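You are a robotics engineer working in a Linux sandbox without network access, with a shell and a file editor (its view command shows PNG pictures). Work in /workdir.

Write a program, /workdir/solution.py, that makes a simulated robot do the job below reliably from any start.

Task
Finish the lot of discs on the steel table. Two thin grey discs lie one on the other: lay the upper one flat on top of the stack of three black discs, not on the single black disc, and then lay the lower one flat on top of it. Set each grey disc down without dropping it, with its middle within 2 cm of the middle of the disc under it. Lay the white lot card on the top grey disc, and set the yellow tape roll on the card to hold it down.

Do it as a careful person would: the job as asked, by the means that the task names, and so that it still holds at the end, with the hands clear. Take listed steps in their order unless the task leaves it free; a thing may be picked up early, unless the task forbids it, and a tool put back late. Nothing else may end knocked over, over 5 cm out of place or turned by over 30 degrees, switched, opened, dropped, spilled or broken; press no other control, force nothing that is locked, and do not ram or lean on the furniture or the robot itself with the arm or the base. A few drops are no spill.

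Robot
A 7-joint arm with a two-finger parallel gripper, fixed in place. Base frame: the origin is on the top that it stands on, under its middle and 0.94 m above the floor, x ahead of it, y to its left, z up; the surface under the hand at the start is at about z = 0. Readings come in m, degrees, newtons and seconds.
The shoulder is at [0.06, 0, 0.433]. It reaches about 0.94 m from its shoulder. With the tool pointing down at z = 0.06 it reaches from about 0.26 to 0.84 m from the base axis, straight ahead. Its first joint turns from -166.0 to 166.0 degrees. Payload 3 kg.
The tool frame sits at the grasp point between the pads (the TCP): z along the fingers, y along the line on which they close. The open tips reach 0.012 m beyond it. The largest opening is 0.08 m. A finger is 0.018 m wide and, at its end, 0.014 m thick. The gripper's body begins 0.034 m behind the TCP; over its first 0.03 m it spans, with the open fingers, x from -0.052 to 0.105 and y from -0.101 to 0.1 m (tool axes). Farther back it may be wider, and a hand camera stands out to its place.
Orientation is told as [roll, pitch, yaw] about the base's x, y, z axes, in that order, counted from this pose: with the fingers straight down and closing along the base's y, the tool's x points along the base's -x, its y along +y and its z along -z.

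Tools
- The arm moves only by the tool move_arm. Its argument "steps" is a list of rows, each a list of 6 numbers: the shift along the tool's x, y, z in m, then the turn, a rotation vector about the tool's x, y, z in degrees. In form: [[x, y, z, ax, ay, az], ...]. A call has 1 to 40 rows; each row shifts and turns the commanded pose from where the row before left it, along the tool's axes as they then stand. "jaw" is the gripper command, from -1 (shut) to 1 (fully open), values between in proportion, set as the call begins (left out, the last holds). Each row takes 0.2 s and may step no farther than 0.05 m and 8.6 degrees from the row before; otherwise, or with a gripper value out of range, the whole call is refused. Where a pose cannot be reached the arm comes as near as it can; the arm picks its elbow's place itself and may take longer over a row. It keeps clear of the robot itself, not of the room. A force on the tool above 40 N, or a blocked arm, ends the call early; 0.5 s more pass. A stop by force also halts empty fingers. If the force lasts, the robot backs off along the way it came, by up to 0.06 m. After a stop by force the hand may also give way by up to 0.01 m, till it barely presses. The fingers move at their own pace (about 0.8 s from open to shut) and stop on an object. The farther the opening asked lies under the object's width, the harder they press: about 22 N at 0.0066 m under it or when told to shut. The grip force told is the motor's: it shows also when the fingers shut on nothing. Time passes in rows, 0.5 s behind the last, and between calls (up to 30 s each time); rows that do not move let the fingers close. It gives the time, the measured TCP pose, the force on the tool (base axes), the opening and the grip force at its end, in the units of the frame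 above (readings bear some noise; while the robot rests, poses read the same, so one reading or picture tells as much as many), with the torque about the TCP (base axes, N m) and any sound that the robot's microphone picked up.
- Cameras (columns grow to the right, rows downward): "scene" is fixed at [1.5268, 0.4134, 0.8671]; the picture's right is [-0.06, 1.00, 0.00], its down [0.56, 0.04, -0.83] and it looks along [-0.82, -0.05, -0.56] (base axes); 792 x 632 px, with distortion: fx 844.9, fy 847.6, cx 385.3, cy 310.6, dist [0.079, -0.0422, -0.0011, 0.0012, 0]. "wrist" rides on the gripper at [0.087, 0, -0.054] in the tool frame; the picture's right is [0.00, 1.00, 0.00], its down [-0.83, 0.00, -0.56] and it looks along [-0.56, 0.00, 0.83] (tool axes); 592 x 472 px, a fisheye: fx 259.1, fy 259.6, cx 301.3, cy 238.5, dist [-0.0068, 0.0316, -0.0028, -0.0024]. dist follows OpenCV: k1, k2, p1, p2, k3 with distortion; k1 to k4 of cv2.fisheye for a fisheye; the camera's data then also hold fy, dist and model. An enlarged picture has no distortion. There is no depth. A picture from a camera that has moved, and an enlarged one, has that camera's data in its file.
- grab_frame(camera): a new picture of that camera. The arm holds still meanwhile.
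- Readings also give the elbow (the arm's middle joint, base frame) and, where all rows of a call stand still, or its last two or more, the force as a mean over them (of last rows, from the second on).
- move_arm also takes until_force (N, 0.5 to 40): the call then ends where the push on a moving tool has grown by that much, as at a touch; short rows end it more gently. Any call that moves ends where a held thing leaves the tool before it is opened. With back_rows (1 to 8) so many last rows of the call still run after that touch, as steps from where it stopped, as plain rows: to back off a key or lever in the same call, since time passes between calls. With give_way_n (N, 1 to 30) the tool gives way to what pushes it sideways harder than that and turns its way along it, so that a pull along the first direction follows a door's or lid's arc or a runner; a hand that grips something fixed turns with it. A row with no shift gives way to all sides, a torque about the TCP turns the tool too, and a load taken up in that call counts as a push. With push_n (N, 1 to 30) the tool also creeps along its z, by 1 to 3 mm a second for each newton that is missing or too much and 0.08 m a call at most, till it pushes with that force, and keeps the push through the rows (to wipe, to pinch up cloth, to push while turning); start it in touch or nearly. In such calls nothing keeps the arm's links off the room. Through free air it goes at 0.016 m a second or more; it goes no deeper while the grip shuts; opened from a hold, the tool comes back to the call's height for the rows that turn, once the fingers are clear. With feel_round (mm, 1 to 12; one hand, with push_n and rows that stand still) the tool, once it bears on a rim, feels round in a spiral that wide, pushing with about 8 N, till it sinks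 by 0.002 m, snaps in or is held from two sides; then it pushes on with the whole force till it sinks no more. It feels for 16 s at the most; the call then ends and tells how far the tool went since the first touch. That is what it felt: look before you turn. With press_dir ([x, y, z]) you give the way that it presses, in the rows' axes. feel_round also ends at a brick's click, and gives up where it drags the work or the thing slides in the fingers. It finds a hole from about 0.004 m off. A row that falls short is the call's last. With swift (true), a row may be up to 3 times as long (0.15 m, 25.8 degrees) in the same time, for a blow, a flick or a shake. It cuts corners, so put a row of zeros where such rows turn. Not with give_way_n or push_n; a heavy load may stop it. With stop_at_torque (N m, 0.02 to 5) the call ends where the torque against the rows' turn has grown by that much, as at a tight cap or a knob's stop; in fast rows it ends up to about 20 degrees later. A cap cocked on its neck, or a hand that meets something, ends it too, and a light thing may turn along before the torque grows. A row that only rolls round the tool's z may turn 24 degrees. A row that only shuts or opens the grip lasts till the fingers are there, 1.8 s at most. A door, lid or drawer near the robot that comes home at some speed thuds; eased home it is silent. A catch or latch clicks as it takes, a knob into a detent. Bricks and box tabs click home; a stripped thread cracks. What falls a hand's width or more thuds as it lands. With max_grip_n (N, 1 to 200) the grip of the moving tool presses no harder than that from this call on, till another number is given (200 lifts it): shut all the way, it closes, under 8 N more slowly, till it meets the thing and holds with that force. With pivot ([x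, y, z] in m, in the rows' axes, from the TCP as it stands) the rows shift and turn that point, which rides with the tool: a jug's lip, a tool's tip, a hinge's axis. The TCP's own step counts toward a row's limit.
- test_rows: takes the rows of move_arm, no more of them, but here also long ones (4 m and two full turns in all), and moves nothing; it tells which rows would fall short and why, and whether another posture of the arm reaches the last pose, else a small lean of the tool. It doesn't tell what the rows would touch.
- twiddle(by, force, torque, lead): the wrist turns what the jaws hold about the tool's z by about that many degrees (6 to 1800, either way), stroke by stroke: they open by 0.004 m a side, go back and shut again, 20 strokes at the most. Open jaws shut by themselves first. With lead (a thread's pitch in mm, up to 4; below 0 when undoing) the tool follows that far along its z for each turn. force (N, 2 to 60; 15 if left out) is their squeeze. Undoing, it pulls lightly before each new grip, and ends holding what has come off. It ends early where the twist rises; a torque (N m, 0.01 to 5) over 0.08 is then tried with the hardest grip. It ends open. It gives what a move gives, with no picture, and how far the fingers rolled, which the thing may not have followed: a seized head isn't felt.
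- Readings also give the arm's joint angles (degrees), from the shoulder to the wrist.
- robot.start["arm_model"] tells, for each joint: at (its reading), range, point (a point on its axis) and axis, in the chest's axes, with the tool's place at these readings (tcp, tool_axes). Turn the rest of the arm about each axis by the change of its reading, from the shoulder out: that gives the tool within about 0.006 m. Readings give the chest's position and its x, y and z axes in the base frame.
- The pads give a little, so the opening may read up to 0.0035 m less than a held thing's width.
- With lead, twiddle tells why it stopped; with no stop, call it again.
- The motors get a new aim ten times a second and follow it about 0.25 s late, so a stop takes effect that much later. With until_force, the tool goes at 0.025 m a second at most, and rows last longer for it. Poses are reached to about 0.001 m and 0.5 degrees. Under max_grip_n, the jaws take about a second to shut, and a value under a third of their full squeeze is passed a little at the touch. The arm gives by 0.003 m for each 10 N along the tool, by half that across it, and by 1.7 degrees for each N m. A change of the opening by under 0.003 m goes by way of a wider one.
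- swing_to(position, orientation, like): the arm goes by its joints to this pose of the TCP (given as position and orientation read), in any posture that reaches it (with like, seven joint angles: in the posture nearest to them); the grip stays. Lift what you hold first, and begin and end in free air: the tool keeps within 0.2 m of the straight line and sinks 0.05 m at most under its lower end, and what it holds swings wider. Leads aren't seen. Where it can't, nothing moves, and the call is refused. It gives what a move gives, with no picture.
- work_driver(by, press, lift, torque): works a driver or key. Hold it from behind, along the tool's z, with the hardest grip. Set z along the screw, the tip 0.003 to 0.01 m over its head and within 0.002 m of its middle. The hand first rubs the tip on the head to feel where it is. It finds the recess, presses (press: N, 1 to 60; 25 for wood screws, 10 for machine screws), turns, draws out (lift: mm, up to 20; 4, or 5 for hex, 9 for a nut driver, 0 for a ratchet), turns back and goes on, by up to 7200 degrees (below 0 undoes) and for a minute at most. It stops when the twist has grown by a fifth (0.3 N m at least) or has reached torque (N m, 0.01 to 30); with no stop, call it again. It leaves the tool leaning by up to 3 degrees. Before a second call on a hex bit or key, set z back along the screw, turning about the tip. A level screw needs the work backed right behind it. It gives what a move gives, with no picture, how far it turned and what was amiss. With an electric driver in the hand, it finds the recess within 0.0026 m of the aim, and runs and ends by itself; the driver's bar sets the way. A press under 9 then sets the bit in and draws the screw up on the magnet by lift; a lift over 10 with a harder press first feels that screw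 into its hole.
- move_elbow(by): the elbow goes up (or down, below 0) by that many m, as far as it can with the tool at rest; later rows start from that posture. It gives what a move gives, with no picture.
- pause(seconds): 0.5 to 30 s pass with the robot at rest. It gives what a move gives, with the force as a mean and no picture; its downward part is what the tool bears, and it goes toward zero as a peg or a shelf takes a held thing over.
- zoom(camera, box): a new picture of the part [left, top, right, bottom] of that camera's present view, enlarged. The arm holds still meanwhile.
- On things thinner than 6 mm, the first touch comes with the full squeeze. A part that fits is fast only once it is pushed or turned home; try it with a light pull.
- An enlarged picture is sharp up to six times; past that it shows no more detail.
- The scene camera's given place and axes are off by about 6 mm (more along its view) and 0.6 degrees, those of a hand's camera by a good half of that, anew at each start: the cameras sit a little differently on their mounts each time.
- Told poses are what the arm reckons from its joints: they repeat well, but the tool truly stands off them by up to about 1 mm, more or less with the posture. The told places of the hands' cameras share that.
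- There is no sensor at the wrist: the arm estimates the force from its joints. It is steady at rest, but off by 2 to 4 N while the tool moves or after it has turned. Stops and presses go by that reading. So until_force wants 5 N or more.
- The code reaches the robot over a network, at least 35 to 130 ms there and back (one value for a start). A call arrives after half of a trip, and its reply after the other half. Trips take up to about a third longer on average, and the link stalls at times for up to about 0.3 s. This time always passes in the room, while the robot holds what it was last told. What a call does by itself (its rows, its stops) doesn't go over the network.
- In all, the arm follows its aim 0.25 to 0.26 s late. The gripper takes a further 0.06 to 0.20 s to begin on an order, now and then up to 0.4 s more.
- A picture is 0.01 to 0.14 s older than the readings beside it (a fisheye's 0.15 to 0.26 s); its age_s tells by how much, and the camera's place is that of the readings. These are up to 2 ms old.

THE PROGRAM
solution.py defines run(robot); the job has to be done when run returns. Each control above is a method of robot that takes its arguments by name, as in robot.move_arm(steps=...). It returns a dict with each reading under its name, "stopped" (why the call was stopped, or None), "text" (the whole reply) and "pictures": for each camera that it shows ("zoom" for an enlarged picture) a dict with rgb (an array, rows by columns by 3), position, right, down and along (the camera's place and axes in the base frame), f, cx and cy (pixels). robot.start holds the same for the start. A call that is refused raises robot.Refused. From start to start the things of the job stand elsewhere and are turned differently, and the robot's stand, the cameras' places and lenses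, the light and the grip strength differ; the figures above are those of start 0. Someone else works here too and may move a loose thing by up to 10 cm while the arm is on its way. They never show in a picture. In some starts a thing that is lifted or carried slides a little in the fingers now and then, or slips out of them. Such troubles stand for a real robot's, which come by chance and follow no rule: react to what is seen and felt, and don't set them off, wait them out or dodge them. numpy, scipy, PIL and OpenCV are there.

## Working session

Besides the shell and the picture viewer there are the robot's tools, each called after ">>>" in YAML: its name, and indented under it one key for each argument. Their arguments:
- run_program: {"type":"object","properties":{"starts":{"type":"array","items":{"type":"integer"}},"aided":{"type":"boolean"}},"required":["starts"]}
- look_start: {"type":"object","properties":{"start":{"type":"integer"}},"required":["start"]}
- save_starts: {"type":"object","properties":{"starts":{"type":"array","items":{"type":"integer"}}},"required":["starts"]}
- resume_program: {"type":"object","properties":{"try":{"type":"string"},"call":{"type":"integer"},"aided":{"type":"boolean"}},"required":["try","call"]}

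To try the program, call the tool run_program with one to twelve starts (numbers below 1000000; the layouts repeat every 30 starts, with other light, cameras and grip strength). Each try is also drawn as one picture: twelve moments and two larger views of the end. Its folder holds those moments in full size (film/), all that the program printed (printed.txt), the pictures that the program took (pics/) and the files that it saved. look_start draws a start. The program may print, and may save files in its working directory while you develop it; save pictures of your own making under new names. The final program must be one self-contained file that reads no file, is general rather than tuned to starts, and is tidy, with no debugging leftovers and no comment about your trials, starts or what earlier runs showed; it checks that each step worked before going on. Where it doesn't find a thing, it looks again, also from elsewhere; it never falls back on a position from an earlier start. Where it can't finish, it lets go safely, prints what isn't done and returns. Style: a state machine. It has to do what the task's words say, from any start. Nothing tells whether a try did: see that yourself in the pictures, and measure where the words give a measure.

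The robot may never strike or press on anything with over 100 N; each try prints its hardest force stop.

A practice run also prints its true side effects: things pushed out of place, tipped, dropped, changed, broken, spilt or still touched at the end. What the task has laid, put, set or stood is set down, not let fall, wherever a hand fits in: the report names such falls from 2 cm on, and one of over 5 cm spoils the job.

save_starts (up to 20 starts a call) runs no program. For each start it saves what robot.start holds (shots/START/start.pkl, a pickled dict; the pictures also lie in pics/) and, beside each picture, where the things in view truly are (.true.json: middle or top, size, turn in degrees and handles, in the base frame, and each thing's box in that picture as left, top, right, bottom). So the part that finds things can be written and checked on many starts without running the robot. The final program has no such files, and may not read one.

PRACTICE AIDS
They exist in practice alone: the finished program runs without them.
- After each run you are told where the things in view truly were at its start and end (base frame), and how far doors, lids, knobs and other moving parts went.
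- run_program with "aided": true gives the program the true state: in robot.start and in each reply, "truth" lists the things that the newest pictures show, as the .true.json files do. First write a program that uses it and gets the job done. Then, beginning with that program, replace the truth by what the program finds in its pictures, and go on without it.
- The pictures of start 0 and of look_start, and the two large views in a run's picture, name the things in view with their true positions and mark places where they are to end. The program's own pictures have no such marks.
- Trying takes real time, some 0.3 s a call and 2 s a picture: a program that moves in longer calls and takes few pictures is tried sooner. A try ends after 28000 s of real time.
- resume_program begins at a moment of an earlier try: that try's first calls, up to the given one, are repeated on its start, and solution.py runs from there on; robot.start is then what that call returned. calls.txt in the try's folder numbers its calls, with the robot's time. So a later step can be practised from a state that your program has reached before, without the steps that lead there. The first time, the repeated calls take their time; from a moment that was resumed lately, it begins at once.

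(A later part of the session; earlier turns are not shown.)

View /workdir/v/m.png

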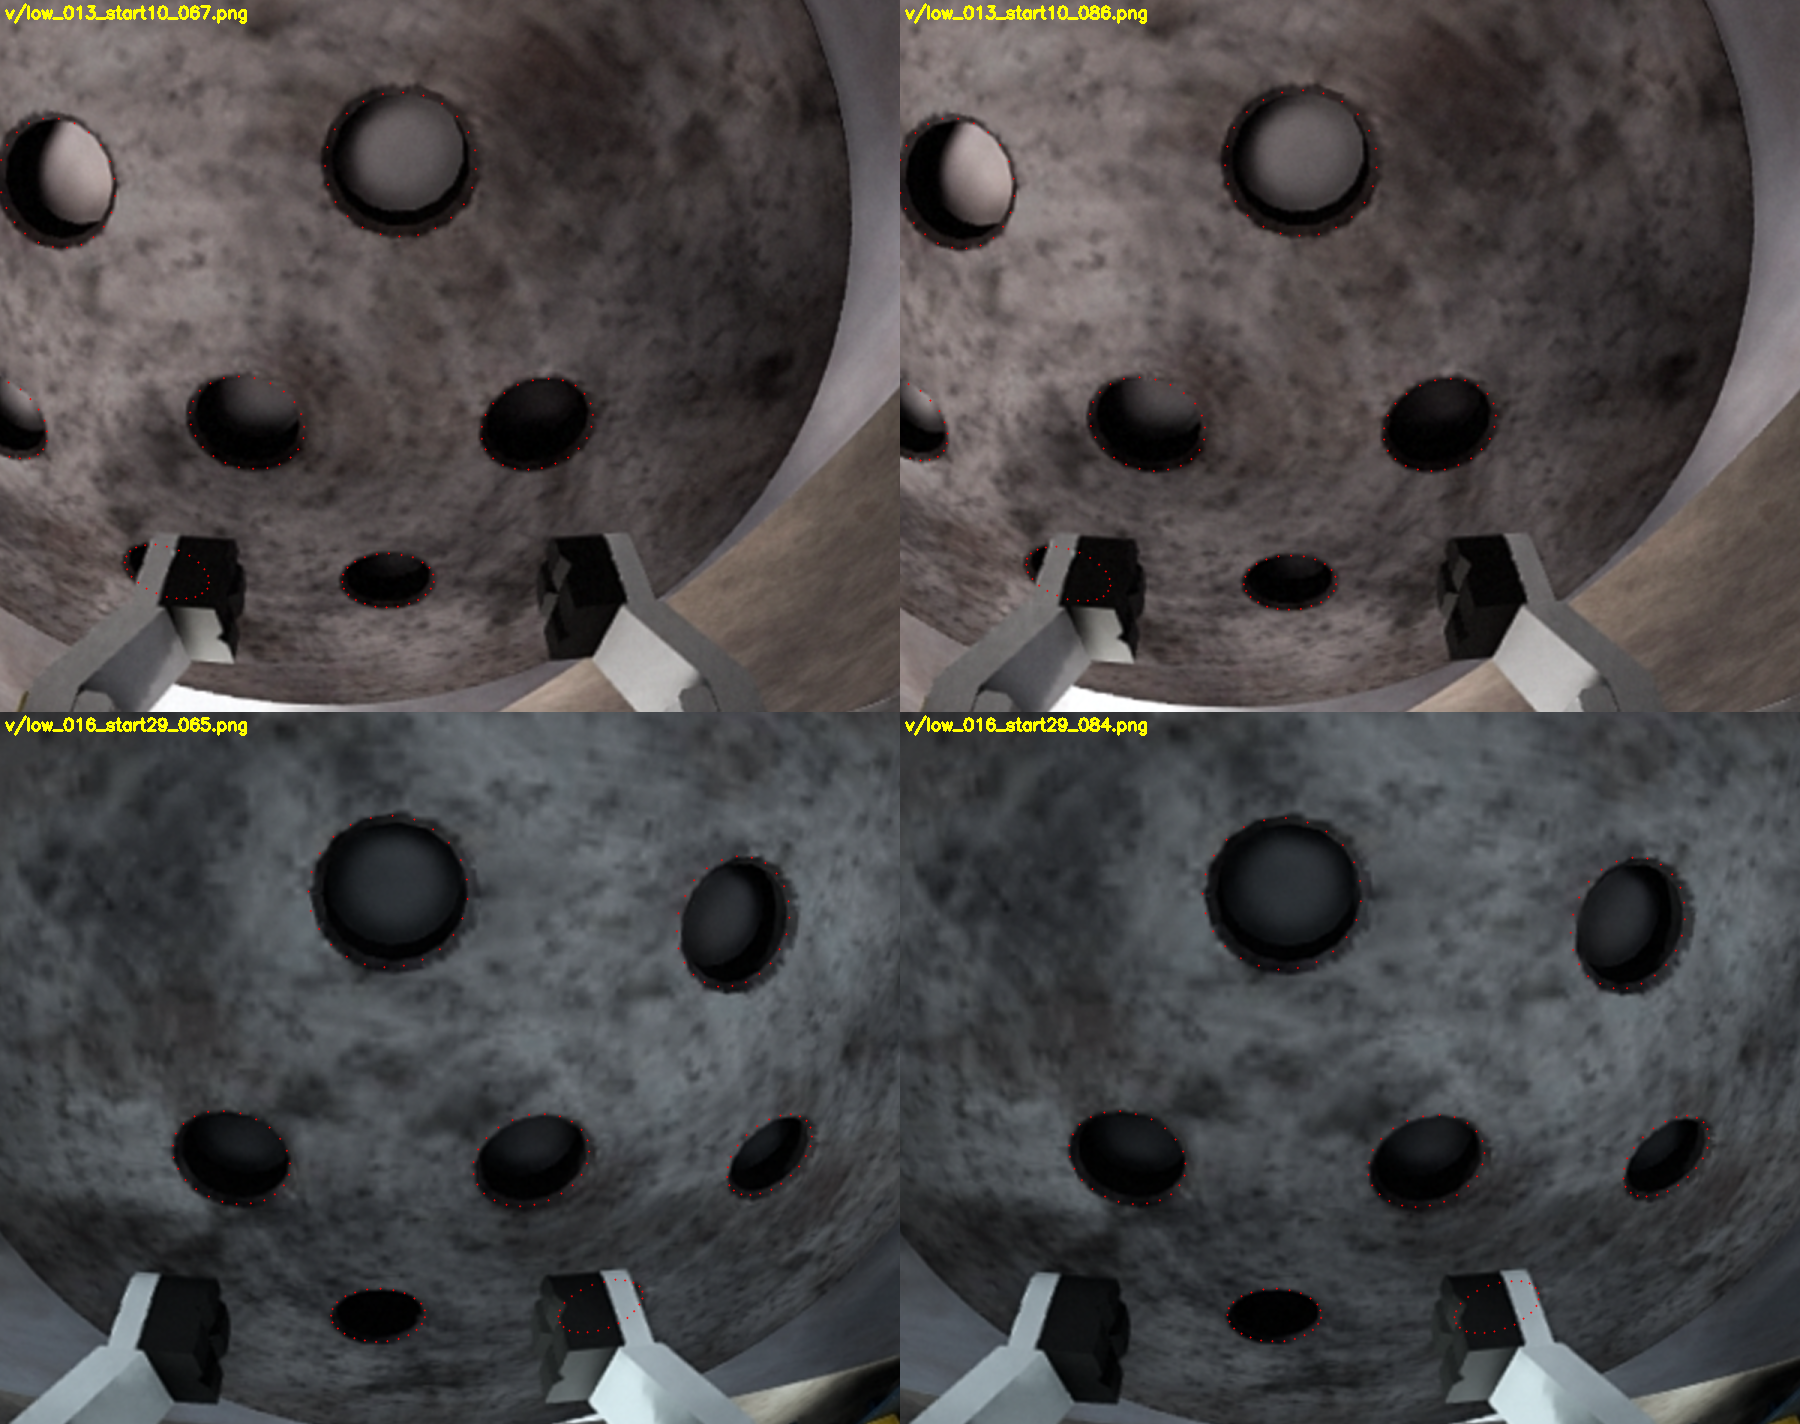

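```bash
cd /workdir; ls; cat build.sh; wc -l src/*.py; cat src/a_head.py src/c_arm.py
```

```text
__pycache__
build.sh
cam.py
dist.py
e1.py
e2.py
e3.py
e4.py
e5.py
ed.py
explib.py
mont.py
pics
runs
sh.sh
shots
solution.py
src
start0
summ.py
tc.py
tl.py
tp.py
tv.py
v
#!/bin/bash
cd /workdir; cat src/a_head.py src/b_vision.py src/c_arm.py src/d_plan.py src/e_job.py > solution.py
[ "$1" = dev ] && cat src/z_dev.py >> solution.py
python3 -m py_compile solution.py && wc -l solution.py
  155 src/a_head.py
  371 src/b_vision.py
  183 src/c_arm.py
  275 src/d_plan.py
  339 src/e_job.py
   40 src/z_dev.py
   22 src/z_probe.py
 1385 total
"""Finishes the lot of discs: both grey discs onto the black stack, then the lot card, then the tape roll.

A disc is held by the web between its middle hole and one of the six holes round it. The card is
pinched across its width, after being drawn nearer if the hand cannot stand upright over it. The
roll is held from outside. The scene camera gives rough places; the wrist camera, calibrated on
the holes of the stack, measures each thing just before it is gripped and again after it is laid.

Lengths are in metres, angles in degrees, forces in newtons; places are in the base frame.
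"""
from dataclasses import dataclass, field, replace
from enum import Enum, auto
from itertools import product

import cv2
import numpy as np
from scipy.ndimage import gaussian_filter1d, maximum_filter
from scipy.optimize import least_squares
from scipy.spatial import ConvexHull
from scipy.spatial.transform import Rotation

# The things of the job.
DISC_RADIUS = 0.155
GREY_THICK = 0.013
STACK_HEIGHT = 0.060
HOLE_RADIUS = 0.014
HOLE_PITCH = 0.070
WEB_MIDDLE = 0.0344            # from a disc's middle to where the TCP goes, between two holes
CARD_LENGTH = 0.127
CARD_WIDTH = 0.076
CARD_THICK = 0.002
ROLL_RADIUS = 0.0335
ROLL_WALL = 0.015
ROLL_HEIGHT = 0.040

# The robot.
TIP = 0.012                    # the fingertips reach this far beyond the TCP
FINGER_THICK = 0.014
WIDE_OPEN = 0.080
SOFT_GRIP, FULL_GRIP = 6.0, 200.0
SHOULDER = np.array([0.06, 0.0, 0.433])
HAND_LENGTH = 0.2071           # from the TCP back to the wrist's axis
WRIST_OFFSET = 0.088
MOST_STRETCH = 0.712
LEAST_RADIUS = 0.28
TWIST_MIDDLE = 45.0            # the tool's yaw, less its azimuth, in the middle of the last joint's range
TWIST_PLAY = 148.0
STAND_LOW = np.array([-0.20, -0.14, 0.07])     # the plate that the arm stands on
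STAND_HIGH = np.array([0.14, 0.215, 0.10])
STAND_BERTH = 0.04                             # the arm will not bring the hand nearer to that plate
TRAVEL_HEIGHT = 0.20
TOOL_DOWN = np.diag([-1.0, 1.0, -1.0])
UP = np.array([0.0, 0.0, 1.0])


# ---------------------------------------------------------------------------------- geometry

def heading(angle):
    """The level unit vector (or vectors) at this angle from the base's x."""
    a = np.radians(angle)
    return np.stack([np.cos(a), np.sin(a), np.zeros_like(a)], axis=-1)


def bearing(vector):
    return np.degrees(np.arctan2(vector[..., 1], vector[..., 0]))


def wrap(angle, period=360.0):
    return (angle + period / 2) % period - period / 2


def apart(a, b):
    """The level distance between places."""
    return np.linalg.norm((np.asarray(a) - np.asarray(b))[..., :2], axis=-1)


def at_height(place, z):
    return np.array([place[0], place[1], z])


def turn(vector):
    """The rotation matrix of a rotation vector in degrees."""
    return Rotation.from_rotvec(vector, degrees=True).as_matrix()


def turn_vector(matrix):
    return Rotation.from_matrix(matrix).as_rotvec(degrees=True)


def box_corners(xs, ys, zs):
    return np.array(list(product(xs, ys, zs)), float)


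@dataclass(frozen=True)
class Pose:
    """A place, a yaw (not wrapped) and a lean after it, as a level rotation vector.

    For a thing the place is the middle of its top face; for the tool it is the TCP.
    """
    place: np.ndarray
    yaw: float = 0.0
    lean: np.ndarray = field(default_factory=lambda: np.zeros(3))

    @property
    def axes(self):
        return turn(self.lean) @ turn(self.yaw * UP)

    @property
    def tool_axes(self):
        return self.axes @ TOOL_DOWN

    @property
    def tilt(self):
        return float(np.linalg.norm(self.lean))

    @staticmethod
    def of(place, axes, near_yaw=0.0):
        swing = np.cross(UP, axes[:, 2])
        sine = np.linalg.norm(swing)
        lean = swing / max(sine, 1e-12) * np.degrees(np.arctan2(sine, axes[2, 2]))
        yaw = bearing((turn(-lean) @ axes)[:, 0])
        return Pose(np.array(place, float), near_yaw + wrap(yaw - near_yaw), lean)

    def carry(self, points):
        """Points given in this pose's own axes, in the base frame."""
        return self.place + points @ self.axes.T

    def shifted(self, by):
        return replace(self, place=self.place + by)

    def at(self, z):
        return replace(self, place=at_height(self.place, z))

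    def toward(self, other, part):
        return Pose(self.place + part * (other.place - self.place),
                    self.yaw + part * (other.yaw - self.yaw),
                    self.lean + part * (other.lean - self.lean))

    def backed(self, by):
        """This tool pose drawn back along the fingers."""
        return self.shifted(by * self.axes[:, 2])


def carried(tool, thing, goal):
    """The tool's pose once the thing that it holds has gone from its pose to the goal."""
    change = goal.axes @ thing.axes.T
    return Pose.of(goal.place + change @ (tool.place - thing.place), change @ tool.axes,
                   tool.yaw + goal.yaw - thing.yaw)


def path(start, end, pace):
    """Poses from start (left out) to end, at most pace and a like turn apart."""
    angle = abs(end.yaw - start.yaw) + np.linalg.norm(end.lean - start.lean)
    count = int(max(np.linalg.norm(end.place - start.place) / pace, angle / min(300 * pace, 7.0)) + 0.999)
    return [start.toward(end, (k + 1) / count) for k in range(count)]



# ------------------------------------------------------------------------------------- robot

class Setback(Exception):
    """A step did not work; the hand is freed and the thing is taken up anew."""


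class Impasse(Exception):
    """The job cannot go on."""


def azimuth(place):
    return bearing(place - SHOULDER)


def twist(tool):
    return tool.yaw - azimuth(tool.place)


def unwound(tool):
    """The same tool pose with its yaw counted as suits the range of the last joint."""
    middle = azimuth(tool.place) + TWIST_MIDDLE
    return replace(tool, yaw=middle + wrap(tool.yaw - middle))


def stretch(tool):
    """How far the arm must stretch from shoulder to wrist for this tool pose."""
    along = tool.tool_axes[:, 2]
    wrist = tool.place - HAND_LENGTH * along - SHOULDER
    ahead = wrist @ along
    return np.hypot(ahead, np.linalg.norm(wrist - ahead * along) - WRIST_OFFSET)


def in_reach(tool):
    return (abs(twist(tool) - TWIST_MIDDLE) <= TWIST_PLAY and apart(tool.place, SHOULDER) >= LEAST_RADIUS
            and stretch(tool) <= MOST_STRETCH)


def elbow_up_joints(tool):
    """Rough joint angles for this tool pose with the elbow straight above the line to the hand."""
    wrist = tool.backed(HAND_LENGTH).place
    radius = apart(wrist, SHOULDER)
    radii = (0.33, 0.45, 0.6, 0.72, 0.78)
    shoulder = np.interp(radius, radii, (-12, 10, 33, 55, 72))
    elbow = np.interp(radius, radii, (165, 148, 117, 82, 58))
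    return [float(q) for q in (azimuth(wrist), shoulder, 0, elbow, 0, 180 - shoulder - elbow, -twist(tool))]


def row_toward(start, end):
    """The row of move_arm between two tool poses, rounded as the robot rounds it, and where it leads."""
    axes = start.tool_axes
    shift = np.round(axes.T @ (end.place - start.place), 4)
    swing = np.round(turn_vector(axes.T @ end.tool_axes), 2)
    reached = Pose.of(start.place + axes @ shift, axes @ turn(swing) @ TOOL_DOWN, end.yaw)
    return shift.tolist() + swing.tolist(), reached


class Arm:
    """Moves the tool by poses in the base frame, keeping track of the commanded pose (aim)."""

    def __init__(self, robot):
        self.robot = robot
        self.reading = robot.start
        self.aim = Pose(np.zeros(3))
        self.aim = unwound(self.tool)

    @property
    def tool(self):
        axes = Rotation.from_euler("xyz", self.reading["orientation"], degrees=True).as_matrix()
        return Pose.of(self.reading["position"], axes, self.aim.yaw)

    @property
    def opening(self):
        return self.reading["opening"]

    def rest(self):
        self.reading = self.robot.pause(seconds=0.5)

    def _follow(self, poses, pace, **options):
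        """Goes straight from pose to pose; tells whether it did so without being stopped."""
        steps = [self.aim]
        for pose in poses:
            steps += path(steps[-1], pose, pace)
        for first in range(1, len(steps), 40):
            aim, rows = self.aim, []
            for step in steps[first:first + 40]:
                row, aim = row_toward(aim, step)
                rows.append(row)
            self.reading = self.robot.move_arm(steps=rows, **options)
            self.aim = aim
            if self.reading["stopped"]:
                self.aim = self.tool
                return False
        return True

    def _check_arrival(self):
        if np.linalg.norm(self.tool.place - self.aim.place) > 0.015:
            self.rest()
        if np.linalg.norm(self.tool.place - self.aim.place) > 0.015:
            self.aim = self.tool
            raise Setback("the arm fell short of its aim")

    def move(self, *poses, pace=0.03):
        if not self._follow(poses, pace):
            raise Setback(f"the arm was stopped ({self.reading['stopped']})")
        self._check_arrival()

    def feel(self, pose, force, pace):
        """Moves toward the pose until it meets something; tells whether it did."""
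        return not self._follow([pose], pace, until_force=force)

    def lower(self, tool, way, force, creep=0.005, beyond=0.006):
        """Goes along way by touch, the last part slowly, to this pose and beyond; gives how far short it stayed."""
        def short():
            return (tool.place - self.tool.place) @ way

        sag = max(0.0, (self.tool.place - self.aim.place) @ way)
        self.feel(tool.shifted(-(creep + sag) * way), force, pace=0.003)
        for _ in range(3):
            before = short()
            met = self.feel(tool.shifted(beyond * way), force, pace=0.0007)
            if not met or short() < 0.0015 or before - short() < 0.001:
                break
        return short()

    def rise(self):
        if self.aim.place[2] < TRAVEL_HEIGHT - 0.005:
            self.move(self.aim.at(TRAVEL_HEIGHT))

    def travel(self, tool):
        """Takes the empty hand up and over to a pose in free air, in the elbow-up posture."""
        self.rise()
        orientation = Rotation.from_matrix(tool.axes).as_euler("xyz", degrees=True)
        try:
            self.reading = self.robot.swing_to(position=tool.place.tolist(), orientation=orientation.tolist(),
                                               like=elbow_up_joints(tool))
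        except self.robot.Refused:
            self.move(tool)
            return
        self.aim = tool
        self._check_arrival()

    def sweep(self, to_azimuth):
        """Goes round the base at the present radius and height without turning the hand."""
        radius, start = apart(self.aim.place, SHOULDER), self.aim
        self.move(*(replace(start, place=at_height(SHOULDER + radius * heading(angle), start.place[2]))
                    for angle in np.linspace(azimuth(start.place), to_azimuth, 9)[1:]))

    def open_to(self, opening, **options):
        """A stop by force halts the fingers, so the order is then given again."""
        jaw = float(np.clip(2 * opening / WIDE_OPEN - 1, -1, 1))
        for _ in range(3):
            self.reading = self.robot.move_arm(steps=[[0.0] * 6], jaw=jaw, **options)
            if not self.reading["stopped"]:
                return
            self.aim = self.tool
        raise Setback(f"the fingers were stopped ({self.reading['stopped']})")

    def shut(self):
        """Closes the fingers softly on a thing, and only then squeezes."""
        for squeeze in (SOFT_GRIP, FULL_GRIP):
            self.open_to(0.0, max_grip_n=squeeze)

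    def squeezes(self, width):
        return abs(self.opening - width) < 0.004 and self.reading["grasp_force"] > SOFT_GRIP


class Cameras:
    """Takes pictures and applies what is known of how the wrist camera sits on its mount."""

    def __init__(self, robot, arm):
        self.robot, self.arm = robot, arm
        self.wrist_mount = np.zeros(6)

    def scene(self):
        return View(self.robot.grab_frame(camera="scene")["pictures"]["scene"])

    def wrist(self):
        self.arm.rest()
        view = View(self.robot.grab_frame(camera="wrist")["pictures"]["wrist"], self.wrist_mount)
        view.hide_hand(self.arm.tool, self.arm.opening)
        return view
```

```bash
cd /workdir; cat src/e_job.py
```

```text
# --------------------------------------------------------------------------------------- job

class State(Enum):
    SURVEY = auto()
    CALIBRATE = auto()
    FIND = auto()
    PLAN = auto()
    DRAG = auto()
    TAKE = auto()
    CARRY = auto()
    SET_DOWN = auto()
    CHECK = auto()
    INSPECT = auto()
    RECOVER = auto()
    GIVE_UP = auto()
    LEAVE = auto()
    DONE = auto()


@dataclass
class Errand:
    """A thing to be laid on the pile or, if aside, on a spare place of the table."""
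    thing: Thing
    aside: bool = False
    tries: int = 0


MOST_TRIES = 10
MOST_SETBACKS = 25
HOVER = 0.05          # the last look is taken this far above the grip
TOUCH = 6.0           # the force that tells of a touch


class Job:
    """The state machine: each state is the method of its name and gives the next state."""

    def __init__(self, robot):
        self.robot = robot
        self.arm = Arm(robot)
        self.cameras = Cameras(robot, self.arm)
        self.greys = [Disc("the upper grey disc"), Disc("the lower grey disc")]
        self.card, self.roll = Card("the lot card"), Roll("the tape roll")
        self.errands = [Errand(thing) for thing in (*self.greys, self.card, self.roll)]
        self.overviews = self.take_overviews()
        self.table = None
        self.calibrated = False
        self.grip = None      # the grip that is planned or in use
        self.shift = None     # how the card is to be dragged
        self.lifted = None    # where the held thing came up to, clear of everything
        self.goal = None      # where it is to lie
        self.setbacks = 0

    def run(self):
        state = State.SURVEY
        while state is not State.DONE:
            try:
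                state = getattr(self, state.name.lower())()
            except (Setback, self.robot.Refused) as trouble:
                print(f"{state.name}: {trouble}")
                self.setbacks += 1
                ending = state in (State.GIVE_UP, State.LEAVE)
                state = State.DONE if ending else State.RECOVER if self.setbacks < MOST_SETBACKS else State.GIVE_UP
            except Impasse as trouble:
                print(f"{state.name}: {trouble}")
                state = State.GIVE_UP
        left = [errand.thing.name for errand in self.errands if not errand.aside]
        print("Not laid on the stack: " + ", ".join(left) if left else "The lot is finished.")

    @property
    def thing(self):
        return self.errands[0].thing

    @property
    def base(self):
        """The place on which the present thing is to be laid."""
        if self.errands[0].aside:
            return self.table.spare_place(self.card)
        if self.thing is self.roll:
            return self.card.pose.place
        return self.table.card_place() if self.thing is self.card else self.table.pile.place

    # Finding the lot.

    def take_overviews(self):
        """The scene camera's first view, then both cameras' views with the hand high up in other places."""
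        yield View(self.robot.start["pictures"]["scene"])
        first = azimuth(self.arm.aim.place)
        self.arm.move(self.arm.aim.at(0.55))
        for angle in first + np.array([0, 40, -40, -80]):
            self.arm.travel(Pose(at_height(SHOULDER + 0.42 * heading(angle), 0.55), angle))
            yield self.cameras.scene()
            yield self.cameras.wrist()

    def survey(self):
        """Tells the stack by its height, and the upper grey disc by its colour."""
        middle, half = np.array([0.5, 0.0, 0.0]), 0.8
        for view in self.overviews:
            discs = sorted(find_discs(view, middle + 0.035 * UP, half), key=lambda seen: -seen.pose.place[2])
            greys = [seen.pose for seen in discs[1:] if redness(seen) < redness(discs[0]) - 0.04]
            if greys:
                for disc in self.greys:
                    disc.pose = greys[0]
                self.table = Table(discs[0].pose.at(STACK_HEIGHT), greys[0].place, self.roll)
                for thing in (self.card, self.roll):
                    thing.pose = thing.search(view, middle, half, self.table)
                self.arm.sweep(azimuth(self.table.middle))
                return State.CALIBRATE
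        raise Impasse("the stack and the grey discs are not to be seen")

    def calibrate(self):
        """Measures the stack, and with it how the wrist camera sits, from three sides and two heights."""
        stack, sightings = self.table.pile.place, []
        for turned in (-60, 60, 180):
            outward = azimuth(stack)
            spot = SHOULDER + min(apart(stack, SHOULDER) - 0.03, 0.75) * heading(outward)
            high = Pose(at_height(spot, TRAVEL_HEIGHT), outward + turned)
            self.arm.travel(high)
            for tool in (high, high.at(STACK_HEIGHT + 0.065)):
                if tool is not high:
                    self.arm.move(tool)
                tops = [seen for seen in find_discs(self.cameras.wrist(), stack, 0.2)
                        if abs(seen.pose.place[2] - STACK_HEIGHT) < 0.018]
                if not tops:
                    break
                sightings.append(tops[0])
                stack = at_height(tops[0].pose.place, STACK_HEIGHT)
        if len(sightings) < 4:
            raise Setback("the stack is not where it seemed to be")
        mount, pile, miss = fit_mount(sightings, STACK_HEIGHT)
        if miss > 0.8:
            raise Setback("the views of the stack do not agree")
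        self.cameras.wrist_mount, self.table.pile, self.calibrated = mount, pile, True
        return State.FIND

    def places_to_look(self):
        """Where the thing was last seen; where the scene camera shows it; then all round the table."""
        thing, table = self.thing, self.table
        if thing.pose:
            yield thing.pose.place
        self.arm.travel(table.lookout(table.source))
        hint = thing.search(self.cameras.scene(), table.middle, 0.6, table)
        if hint:
            yield hint.place
        yield from table.middle + 0.25 * heading(bearing(table.pile.place - table.source) + np.arange(0, 360, 60))

    def find(self):
        errand, thing = self.errands[0], self.thing
        errand.tries += 1
        if errand.tries > MOST_TRIES:
            raise Impasse(f"too many tries with {thing.name}")
        for place in self.places_to_look():
            self.arm.travel(self.table.lookout(place))
            view = self.cameras.wrist()
            pose = thing.search(view, place, 0.25, self.table)
            if pose:
                thing.pose = pose
                self.note_roll(view)
                return State.PLAN
        raise Impasse(f"{thing.name} is not to be seen")

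    def note_roll(self, view):
        """Keeps the place of the roll up to date while it is only something to stay clear of."""
        if self.thing is not self.roll:
            self.roll.pose = self.roll.search(view, self.thing.pose.place, 0.3, self.table) or self.roll.pose

    # Taking a thing up.

    def plan(self):
        thing = self.thing
        self.grip = self.table.grip(thing, self.base)
        if self.grip:
            return State.TAKE
        if thing is self.card:
            drag = self.table.drag(thing)
            if drag:
                self.grip, self.shift = drag
                return State.DRAG
            if self.roll.pose and apart(self.roll.pose.place, thing.pose.place) < 0.25:
                self.errands.insert(0, Errand(self.roll, aside=True))
                return State.FIND
        raise Impasse(f"{thing.name} is out of reach")

    def approach(self):
        """Brings the hand over the grip, and corrects the grip by a last look at the thing."""
        thing, hover = self.thing, self.grip.tool.backed(HOVER)
        above = hover.at(TRAVEL_HEIGHT)
        self.arm.travel(above.shifted(0.04 * heading(bearing(self.table.middle - above.place))))
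        self.arm.open_to(self.grip.opening)
        self.arm.move(above, hover, pace=0.02)
        view = self.cameras.wrist()
        pose = thing.measure(view, thing.pose)
        if pose is None:
            raise Setback(f"{thing.name} is no longer where it was seen")
        self.grip = replace(self.grip, tool=carried(self.grip.tool, thing.pose, pose))
        thing.pose = pose
        self.note_roll(view)
        if self.table.gap(self.grip, thing) < LEAST_GAP / 2:
            raise Setback(f"there is no room for the hand at {thing.name}")
        self.arm.move(self.grip.tool.backed(HOVER - 0.008), pace=0.01)

    def drag(self):
        """Draws the card over the table with the shut fingertips."""
        self.approach()
        self.arm.move(self.grip.tool.shifted(0.03 * UP), pace=0.01)
        if abs(self.arm.lower(self.grip.tool, -UP, TOUCH)) > 0.004:
            raise Setback("the fingertips did not come to rest on the card")
        pressed = self.arm.tool.shifted(-0.0012 * UP)
        self.arm.move(pressed, pressed.shifted(self.shift), pace=0.005)
        self.arm.move(self.arm.aim.shifted(0.03 * UP), pace=0.01)
        self.card.pose = self.card.pose.shifted(self.shift)
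        return State.FIND

    def take(self):
        """The card is so thin that the fingertips feel for what it lies on; elsewhere they touch nothing."""
        self.approach()
        thing, tool = self.thing, self.grip.tool
        depth = thing.pose.place[2] + TIP - tool.place[2]
        short = self.arm.lower(tool, tool.tool_axes[:, 2], TOUCH, creep=max(depth, 0.0) + 0.004,
                               beyond=0.005 if thing is self.card else 0.0)
        if short > 0.004:
            raise Setback(f"the fingers met something above {thing.name}")
        if short < -0.0025:
            self.arm.move(tool, pace=0.002)
        self.arm.shut()
        if not self.holds() or np.linalg.norm(self.arm.tool.place - tool.place) > 0.005:
            raise Setback(f"the fingers did not get hold of {thing.name}")
        return State.CARRY

    def holds(self):
        return self.grip is not None and self.grip.width > 0 and self.arm.squeezes(self.grip.width)

    def held_pose(self):
        return carried(self.thing.pose, self.grip.tool, self.arm.tool)

    def bring(self, start, *poses, pace):
        """Takes the held thing from start through the poses."""
        steps = [start]
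        for pose in poses:
            steps += path(steps[-1], pose, pace)
        self.arm.move(*(carried(self.grip.tool, self.thing.pose, pose) for pose in steps[1:]))
        if not self.holds():
            raise Setback(f"{self.thing.name} has left the fingers")

    # Laying it down.

    def carry(self):
        thing = self.thing
        way = self.table.way_up(thing)
        self.lifted = way[-1]
        self.bring(thing.pose, *way, pace=0.007)
        self.goal = self.table.goal(thing, self.grip, self.base)
        if self.goal is None:
            raise Setback(f"{thing.name} cannot be laid in this grip")
        self.bring(self.lifted, self.goal.at(self.lifted.place[2]), pace=0.015)
        return State.SET_DOWN

    def lower_held(self, pose):
        """Lowers the held thing toward the pose till its weight is borne; gives how far short it stayed."""
        return self.arm.lower(carried(self.grip.tool, self.thing.pose, pose), -UP, max(TOUCH, 0.8 * self.thing.weight))

    def release(self):
        self.arm.open_to(self.grip.opening)
        self.arm.move(self.arm.aim.backed(0.025), pace=0.005)
        self.grip = self.lifted = None

    def set_down(self):
        if self.lower_held(self.goal) > 0.02 or not self.holds():
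            raise Setback(f"{self.thing.name} did not come down where it should")
        self.thing.pose = self.goal
        self.release()
        return State.CHECK

    def looks_at(self, place):
        """Views of the place: from where the hand is, then from the middle of the table."""
        yield self.cameras.wrist()
        self.arm.travel(self.table.lookout(place))
        yield self.cameras.wrist()

    def check(self):
        """Looks at the thing as it lies; it is taken up again unless it lies flat and in its place."""
        errand, thing, goal = self.errands[0], self.thing, self.goal
        self.arm.move(self.arm.aim.shifted(0.06 * UP))
        for view in self.looks_at(goal.place):
            pose = thing.measure(view, goal) or thing.search(view, goal.place, 0.2, self.table)
            if pose is None:
                continue
            thing.pose = pose
            if errand.aside or (not pose.tilt and abs(pose.place[2] - goal.place[2]) < 0.005
                                and apart(pose.place, self.base) < thing.tolerance):
                if thing in self.greys:
                    self.table.pile = pose.at(goal.place[2])
                self.errands.pop(0)
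                return State.FIND if self.errands else State.INSPECT
        raise Setback(f"{thing.name} does not lie in its place")

    def inspect(self):
        """Makes sure that the card still lies under the roll; if not, both are laid anew."""
        ring = ROLL_RADIUS * heading(np.arange(0.0, 360.0, 15.0))
        for view in self.looks_at(self.roll.pose.place):
            view.hide(self.roll.pose.place + np.vstack([ring, ring - ROLL_HEIGHT * UP]))
            if measure_card(view, self.card.pose, covered=True):
                return State.LEAVE
        self.errands = [Errand(self.roll, aside=True), Errand(self.card), Errand(self.roll)]
        raise Setback("the card does not show under the roll")

    # When things go wrong, and at the end.

    def let_go(self):
        """Sets down whatever is held where it can lie flat, and lifts the hand away."""
        if self.holds():
            held, thing = self.held_pose(), self.thing
            from_pile = apart(held.place, self.table.pile.place)
            if 0.05 < from_pile < DISC_RADIUS + thing.radius and self.lifted:
                self.bring(held, held.at(self.lifted.place[2]), self.lifted, pace=0.01)
                held = self.lifted
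            self.lower_held(held.at(thing.height))
        if self.grip:
            if self.lifted:
                self.thing.pose = self.held_pose()
            self.release()
        self.arm.rise()

    def recover(self):
        self.let_go()
        return State.FIND if self.calibrated else State.SURVEY

    def give_up(self):
        self.let_go()
        return State.DONE

    def leave(self):
        self.arm.travel(self.table.lookout(self.table.middle).at(TRAVEL_HEIGHT + 0.1))
        return State.DONE


def run(robot):
    Job(robot).run()
```

```bash
cd /workdir; cat src/b_vision.py
```

```text
# ------------------------------------------------------------------------------------ vision

HOLES = np.vstack([np.zeros(3), HOLE_PITCH * heading(np.arange(0.0, 360.0, 60.0))])


class View:
    """A picture with its camera: maps between places and pixels."""

    def __init__(self, picture, mount=np.zeros(6)):
        self.rgb = np.asarray(picture["rgb"], np.float32)
        self.fisheye = picture.get("model") == "fisheye"
        self.focal = np.array([picture["f"], picture.get("fy", picture["f"])])
        self.middle = np.array([picture["cx"], picture["cy"]])
        self.dist = np.asarray(picture.get("dist", np.zeros(5)), float)
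        self.told_place = np.asarray(picture["position"], float)
        told = np.column_stack([picture["right"], picture["down"], picture["along"]])
        self.told_axes = Rotation.from_matrix(told).as_matrix()
        self.remount(mount)
        self.shade = np.log(cv2.GaussianBlur(self.rgb.mean(axis=2), (0, 0), 0.6) + 25)
        self.clear = np.zeros(self.shade.shape, np.uint8)
        self.clear[2:-2, 2:-2] = 1
        if self.fisheye:
            rows, columns = np.indices(self.shade.shape)
            off_axis = np.hypot(columns - self.middle[0], rows - self.middle[1])
            self.clear[off_axis > 0.485 * self.shade.shape[1]] = 0

    def remount(self, mount):
        """Corrects the told camera by a shift and a turn, both in its own axes."""
        self.place = self.told_place + self.told_axes @ mount[:3]
        self.axes = self.told_axes @ turn(mount[3:])

    def hide(self, points):
        """Marks the part of the picture that the convex body with these corners covers."""
        outline = cv2.convexHull(np.int32(np.round(self.pixels(points))))
        cv2.fillConvexPoly(self.clear, outline, 0)
        cv2.polylines(self.clear, [outline], True, 0, 7)

    def hide_hand(self, tool, opening):
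        half = opening / 2
        boxes = [box_corners((-0.033, 0.033), (y, y + 0.0208), (-0.033, -0.06))
                 for y in np.linspace(-0.104, 0.104, 10, endpoint=False)]
        for side in (1, -1):
            tip = box_corners((-0.010, 0.010), (half - 0.002, half + 0.015), (TIP + 0.001,))
            root = box_corners((-0.012, 0.012), (half - 0.002, half + 0.029), (-0.02, -0.04))
            boxes.append(np.vstack([tip, root]) * [1, side, 1])
        for box in boxes:
            self.hide(tool.place + box @ tool.tool_axes.T)

    def _bend(self, angle):
        return angle * np.polyval([*self.dist[3::-1], 1.0], angle ** 2)

    def pixels(self, places):
        x, y, z = np.moveaxis((places - self.place) @ self.axes, -1, 0)
        if self.fisheye:
            off = np.hypot(x, y) + 1e-12
            scale = self._bend(np.minimum(np.arctan2(off, z), 1.5)) / off
            u, v = x * scale, y * scale
        else:
            depth = np.maximum(z, 0.8 * np.hypot(x, y) + 1e-9)
            x, y = x / depth, y / depth
            k1, k2, p1, p2, k3 = self.dist
            r2 = x * x + y * y
            scale = 1 + r2 * (k1 + r2 * (k2 + r2 * k3))
            u = x * scale + 2 * p1 * x * y + p2 * (r2 + 2 * x * x)
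            v = y * scale + 2 * p2 * x * y + p1 * (r2 + 2 * y * y)
        return np.stack([u, v], axis=-1) * self.focal + self.middle

    def on_plane(self, pixels, z):
        """Where the rays of these pixels meet the level plane at height z."""
        flat = (np.asarray(pixels, float) - self.middle) / self.focal
        if self.fisheye:
            bent = np.linalg.norm(flat, axis=1) + 1e-12
            angles = np.linspace(0, 1.4, 1400)
            angle = np.interp(bent, self._bend(angles), angles)
            rays = np.column_stack([flat * (np.sin(angle) / bent)[:, None], np.cos(angle)])
        else:
            straight = cv2.undistortPoints(flat[:, None], np.eye(3), self.dist)[:, 0]
            rays = np.column_stack([straight, np.ones(len(flat))])
        rays = rays @ self.axes.T
        return self.place + rays * ((z - self.place[2]) / np.minimum(rays[:, 2:], -1e-3))

    def sample(self, places, image=None):
        """The image (log brightness by default) at a 2-D array of places, and which of them show."""
        pixels = self.pixels(places).astype(np.float32)
        values = cv2.remap(self.shade if image is None else image, pixels, None,
                           cv2.INTER_LINEAR, borderMode=cv2.BORDER_REPLICATE)
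        return values, cv2.remap(self.clear, pixels, None, cv2.INTER_NEAREST) > 0

    def edges(self, points, normals, reach):
        """Along each normal, the offset of the steepest rise in brightness, its size, and if it shows."""
        steps = np.linspace(-1.5 * reach, 1.5 * reach, 61)
        values, shown = self.sample(points[:, None] + steps[:, None] * normals[:, None])
        smooth = gaussian_filter1d(values, 2.0, axis=1, mode="nearest")
        slope = np.gradient(smooth, axis=1)
        rows = np.arange(len(points))
        best = 10 + np.argmax(slope[:, 10:51], axis=1)
        before, peak, after = (slope[rows, best + k] for k in (-1, 0, 1))
        between = np.clip(0.5 * (before - after) / np.minimum(before - 2 * peak + after, -1e-9), -1, 1)
        rise = smooth[rows, best + 8] - smooth[rows, best - 8]
        visible = shown[rows, best + 8] & shown[rows, best - 8] & shown[:, 30]
        return steps[best] + between * (steps[1] - steps[0]), rise, visible


class Plan:
    """A view laid out on a level plane as if seen from above, as a field of edge directions."""
    CELL = 0.002

    def __init__(self, view, middle, half):
        self.size = 2 * int(half / self.CELL) + 1
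        self.corner = middle - self.CELL * (self.size // 2) * np.array([1.0, 1.0, 0.0])
        rows, columns = np.indices((self.size, self.size))
        shade, shown = view.sample(self.place(columns, rows))
        self.shown = cv2.erode(shown.astype(np.float32), np.ones((5, 5), np.uint8))
        shade = cv2.GaussianBlur(shade, (0, 0), 0.8)
        slope = np.dstack([cv2.Sobel(shade, cv2.CV_32F, *order, scale=0.125) for order in ((1, 0), (0, 1))])
        self.rise = slope * (self.shown / (np.linalg.norm(slope, axis=2) + 0.02))[..., None]

    def place(self, column, row):
        return self.corner + self.CELL * np.stack([column, row, np.zeros_like(row)], axis=-1)

    def read(self, image, places):
        cells = np.round((places - self.corner)[..., :2] / self.CELL).astype(int)
        cells = np.clip(cells, 0, self.size - 1)
        return image[cells[..., 1], cells[..., 0]]

    def peaks(self, score, least, count):
        rows, columns = np.nonzero((score == maximum_filter(score, 11)) & (score > least))
        order = np.argsort(-score[rows, columns])[:count]
        return self.place(columns[order], rows[order])


def robust_solve(matrix, wanted, scale):
    """Linear least squares that pays little heed to rows which miss by more than scale."""
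    weight = np.ones(len(wanted))
    for soft in scale * np.array([4, 3, 2, 1, 1, 1]):
        answer = np.linalg.lstsq(matrix * weight[:, None], wanted * weight, rcond=None)[0]
        miss = wanted - matrix @ answer
        weight = 1 / (1 + (miss / soft) ** 2)
    return answer, miss


def pixel_size(view, place):
    return np.linalg.norm(place - view.place) / view.focal[0]


@dataclass
class Sighting:
    """A thing as one view shows it; for a disc also the holes that were measured."""
    pose: Pose
    view: View
    score: float
    holes: np.ndarray = None
    pixels: np.ndarray = None


def measure_holes(view, disc, reach):
    """The numbers and middle pixels of the disc's holes whose rims show as circles."""
    spokes = heading(np.arange(0.0, 360.0, 10.0))
    normals = spokes @ disc.axes.T
    numbers, middles = [], []
    for number, middle in enumerate(disc.carry(HOLES)):
        offset, rise, shown = view.edges(middle + HOLE_RADIUS * normals, normals, reach)
        good = shown & (rise > 0.04)
        if shown.mean() < 0.75 or good.mean() < 0.5:
            continue
        slack = max(0.0007, 0.5 * pixel_size(view, middle))
        fit, miss = robust_solve(np.column_stack([spokes[good, :2], np.ones(good.sum())]), offset[good], slack)
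        if np.sum(np.abs(miss) < 1.5 * slack) >= 0.5 * len(spokes) and abs(fit[2]) < 0.004:
            numbers.append(number)
            middles.append(middle + disc.axes[:, :2] @ fit[:2])
    return np.array(numbers, int), view.pixels(np.reshape(middles, (-1, 3)))


def fit_disc(view, disc, holes, pixels, may_tilt):
    """The pose of a disc from the pixels of its holes, and the largest miss in pixels."""
    def pose(x):
        return Pose(x[:3], x[3], np.array([*x[4:], 0.0]) if may_tilt else np.zeros(3))

    def misses(x):
        return (view.pixels(pose(x).carry(HOLES[holes])) - pixels).ravel()

    first = [*disc.place, disc.yaw] + (list(disc.lean[:2]) if may_tilt else [])
    fit = least_squares(misses, first, x_scale="jac", loss="soft_l1")
    return pose(fit.x), np.abs(fit.fun).max()


def measure_disc(view, disc, may_tilt=False):
    """Refines a rough pose of a disc; None if its holes are not there."""
    for reach in (0.007, 0.004, 0.003):
        holes, pixels = measure_holes(view, disc, reach)
        if len(holes) < 4:
            return None
        disc, miss = fit_disc(view, disc, holes, pixels, may_tilt)
    if miss * pixel_size(view, disc.place) > 0.003:
        return None
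    return Sighting(disc, view, len(holes), holes, pixels)


def find_discs(view, middle, half):
    """All discs whose tops lie near the height of middle, by their pattern of holes."""
    plan = Plan(view, middle, half)
    y, x = np.mgrid[-10:11, -10:11] * plan.CELL
    radius = np.hypot(x, y) + 1e-9
    ring = np.exp(-0.5 * ((radius - HOLE_RADIUS) / 0.0015) ** 2)
    ring /= ring.sum()
    roundness = sum(cv2.filter2D(plan.rise[..., k], -1, ring * along / radius) for k, along in enumerate((x, y)))
    shown = cv2.filter2D(plan.shown, -1, ring)
    votes = maximum_filter(roundness, 5) - 0.2 * shown
    spots = plan.peaks(roundness, 0.2, 80)
    guesses = []
    for first, second in product(spots, spots):
        scale = apart(first, second) / HOLE_PITCH
        if not 0.75 < scale < 1.3:
            continue
        yaw = bearing(second - first)
        pattern = scale * HOLES @ turn(yaw * UP).T
        for centre in (first, first + pattern[2]):
            place = view.place + (centre - view.place) / scale
            guesses.append((plan.read(votes, centre + pattern).sum(), centre, Pose(place, yaw)))
    found, tried = [], []
    for vote, centre, guess in sorted(guesses, key=lambda g: -g[0]):
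        if vote < 0.8 or len(tried) >= 12:
            break
        if any(apart(centre, c) < near for c, near in tried):
            continue
        seen = measure_disc(view, guess)
        if seen is None or len(seen.holes) < 7:
            leaning = measure_disc(view, guess, may_tilt=True)
            if leaning and len(leaning.holes) >= 6 and (seen is None or len(leaning.holes) > len(seen.holes)):
                seen = leaning
        good = seen is not None and len(seen.holes) >= 5 and -0.03 < seen.pose.place[2] < 0.16
        tried.append((centre, 0.15 if good else 0.01))
        if good:
            found.append(seen)
    return found


def redness(seen):
    """Log of red over blue on a disc's face: the black discs are browner than the grey ones."""
    face = np.array([r * heading(np.arange(0.0, 360.0, 5.0)) for r in np.linspace(0.095, 0.14, 8)])
    colours, shown = seen.view.sample(seen.pose.carry(face), seen.view.rgb)
    red, _, blue = np.median(colours[shown], axis=0) + 1
    return float(np.log(red / blue))


def card_outline():
    """Points round the card in its own axes, their inward normals, and the side of each."""
    points, normals, sides = [], [], []
    for side, angle in enumerate((0.0, 90.0, 180.0, 270.0)):
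        depth, span = (CARD_WIDTH, CARD_LENGTH) if side % 2 else (CARD_LENGTH, CARD_WIDTH)
        for along in np.linspace(-0.46, 0.46, int(span / 0.004)) * span:
            points.append(depth / 2 * heading(angle) + along * heading(angle + 90))
            normals.append(-heading(angle))
            sides.append(side)
    return np.array(points), np.array(normals), np.array(sides)


CARD_POINTS, CARD_NORMALS, CARD_SIDES = card_outline()


def measure_card(view, card, covered=False):
    """Refines a rough pose of the card by its edges; None unless they fit and, if not covered, it bears print."""
    swing = np.cross(CARD_POINTS, CARD_NORMALS)[:, 2]
    grow = np.sum(CARD_POINTS * CARD_NORMALS, axis=1)
    matrix = np.column_stack([CARD_NORMALS[:, :2], swing, grow])
    slack = max(0.0006, 0.6 * pixel_size(view, card.place))
    scale = 1.0
    for reach in (0.008, 0.005, 0.003):
        offset, rise, shown = view.edges(card.carry(scale * CARD_POINTS), CARD_NORMALS @ card.axes.T, reach)
        good = shown & (rise > 0.03)
        if good.sum() < (20 if covered else 30):
            return None
        steady = np.diag([0.05, 0.05, 0.005, 0.02])
        fit, miss = robust_solve(np.vstack([matrix[good], steady]),
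                                 np.concatenate([offset[good], [0, 0, 0, 0.02 * (1 - scale)]]), slack)
        card = replace(card, place=card.carry(np.array([*fit[:2], 0.0])), yaw=card.yaw + np.degrees(fit[2]))
        scale += fit[3]
    fitting = np.zeros(len(good), bool)
    fitting[good] = np.abs(miss[:-4]) < 1.5 * slack
    if fitting.sum() < 0.6 * shown.sum() or abs(scale - 1) > 0.07:
        return None
    sides = sum(fitting[CARD_SIDES == side].mean() >= 0.25 for side in range(4))
    sure = sides >= 2 if covered else sides >= 3 and bears_print(view, card)
    return Sighting(card, view, fitting.mean()) if sure else None


def bears_print(view, card):
    """Whether the face is pale paper with dark print along just one of its long edges."""
    y, x = np.meshgrid(np.linspace(-0.033, 0.033, 45), np.linspace(-0.055, 0.055, 75), indexing="ij")
    colours, shown = view.sample(card.carry(np.dstack([x, y, np.zeros_like(x)])), view.rgb)
    if shown.mean() < 0.5:
        return False
    paper = np.percentile(colours[shown], 70, axis=0)
    grey = colours.mean(axis=2).astype(np.float32)
    around = cv2.morphologyEx(grey, cv2.MORPH_CLOSE, np.ones((7, 7), np.uint8))
    ink = (grey < 0.7 * around) & shown
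    blank, printed = sorted(ink[side * y > 0.008].mean() for side in (1, -1))
    return paper.min() > 70 and paper.min() > 0.7 * paper.max() and printed > 0.025 and blank < 0.5 * printed


def find_card(view, middle, half):
    """The card, if it lies flat with its top near the height of middle."""
    plan = Plan(view, middle, half)
    long, short = (int(round(size / 2 / plan.CELL)) for size in (CARD_LENGTH, CARD_WIDTH))
    rise = cv2.GaussianBlur(plan.rise, (0, 0), 1.0)
    shape = (plan.size, plan.size)
    best, yaws = np.zeros(shape, np.float32), np.zeros(shape, np.float32)
    for yaw in np.arange(0.0, 180.0, 5.0):
        square = cv2.getRotationMatrix2D((plan.size // 2, plan.size // 2), yaw, 1.0)
        level = cv2.warpAffine(rise, square, shape) @ np.float32(square[:, :2].T)
        ends = cv2.blur(level[..., 0], (1, 2 * short - 3))
        flanks = cv2.blur(level[..., 1], (2 * long - 3, 1))
        sides = np.stack([np.roll(ends, long, 1), -np.roll(ends, -long, 1),
                          np.roll(flanks, short, 0), -np.roll(flanks, -short, 0)])
        score = cv2.warpAffine((sides.sum(0) - sides.max(0)) / 3, square, shape,
                               flags=cv2.INTER_LINEAR | cv2.WARP_INVERSE_MAP)
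        yaws[score > best] = yaw
        best = np.maximum(best, score)
    seen = [measure_card(view, Pose(spot, float(plan.read(yaws, spot)))) for spot in plan.peaks(best, 0.12, 8)]
    return max(filter(None, seen), key=lambda s: s.score, default=None)


def find_roll(view, middle, half):
    """The tape roll, if it stands with its top at the height of middle, by its yellow outline."""
    red, green, blue = np.moveaxis(cv2.GaussianBlur(view.rgb, (0, 0), 0.8), 2, 0)
    yellow = (np.minimum(red, green) - blue > 0.28 * green + 5) & (green > 0.8 * red) & (red > 0.75 * green)
    yellow = cv2.morphologyEx(np.uint8(yellow) & view.clear, cv2.MORPH_CLOSE, np.ones((3, 3), np.uint8))
    inner = cv2.erode(view.clear, np.ones((5, 5), np.uint8))
    found = []
    for contour in cv2.findContours(yellow, cv2.RETR_EXTERNAL, cv2.CHAIN_APPROX_NONE)[0]:
        outline = contour[:, 0][inner[contour[:, 0, 1], contour[:, 0, 0]] > 0]
        if len(outline) < 40 or cv2.contourArea(contour) < 150:
            continue
        top = view.on_plane(outline, middle[2])[:, :2]
        drop = view.on_plane(outline, middle[2] - ROLL_HEIGHT)[:, :2] - top
        first = np.median(top + drop / 2, axis=0)
        if apart(first, middle[:2]) > half:
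            continue

        def misses(x):
            part = np.clip(np.sum((x[:2] - top) * drop, axis=1) / (np.sum(drop * drop, axis=1) + 1e-12), 0, 1)
            return np.linalg.norm(top + part[:, None] * drop - x[:2], axis=1) - x[2]

        slack = max(0.0015, 1.2 * pixel_size(view, at_height(first, middle[2])))
        fit = least_squares(misses, [*first, ROLL_RADIUS], loss="cauchy", f_scale=slack)
        fitting = np.mean(np.abs(fit.fun) < slack)
        if fitting > 0.55 and abs(fit.x[2] - ROLL_RADIUS) < 0.003 + slack:
            found.append(Sighting(Pose(at_height(fit.x, middle[2])), view, fitting))
    return max(found, key=lambda s: s.score, default=None)


def fit_mount(sightings, height):
    """The wrist camera's mounting error and the pose of a flat disc of known height, from several views.

    Also gives the mean miss in pixels, which is large if the views do not agree.
    """
    first = sightings[0].pose
    spreads = np.array([0.005] * 3 + [0.5] * 3)

    def misses(x):
        rows = []
        for seen in sightings:
            seen.view.remount(x[:6])
            disc = Pose(x[6:9], x[9] + 60 * round((seen.pose.yaw - first.yaw) / 60))
            rows.append((seen.view.pixels(disc.carry(HOLES[seen.holes])) - seen.pixels).ravel() / 0.3)
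        return np.concatenate(rows + [x[:6] / spreads, [(x[8] - height) / 0.0005]])

    fit = least_squares(misses, [0.0] * 6 + [*first.place, first.yaw], x_scale="jac", loss="soft_l1")
    return fit.x[:6], Pose(fit.x[6:9], fit.x[9]), 0.3 * np.abs(fit.fun[:-7]).mean()
```

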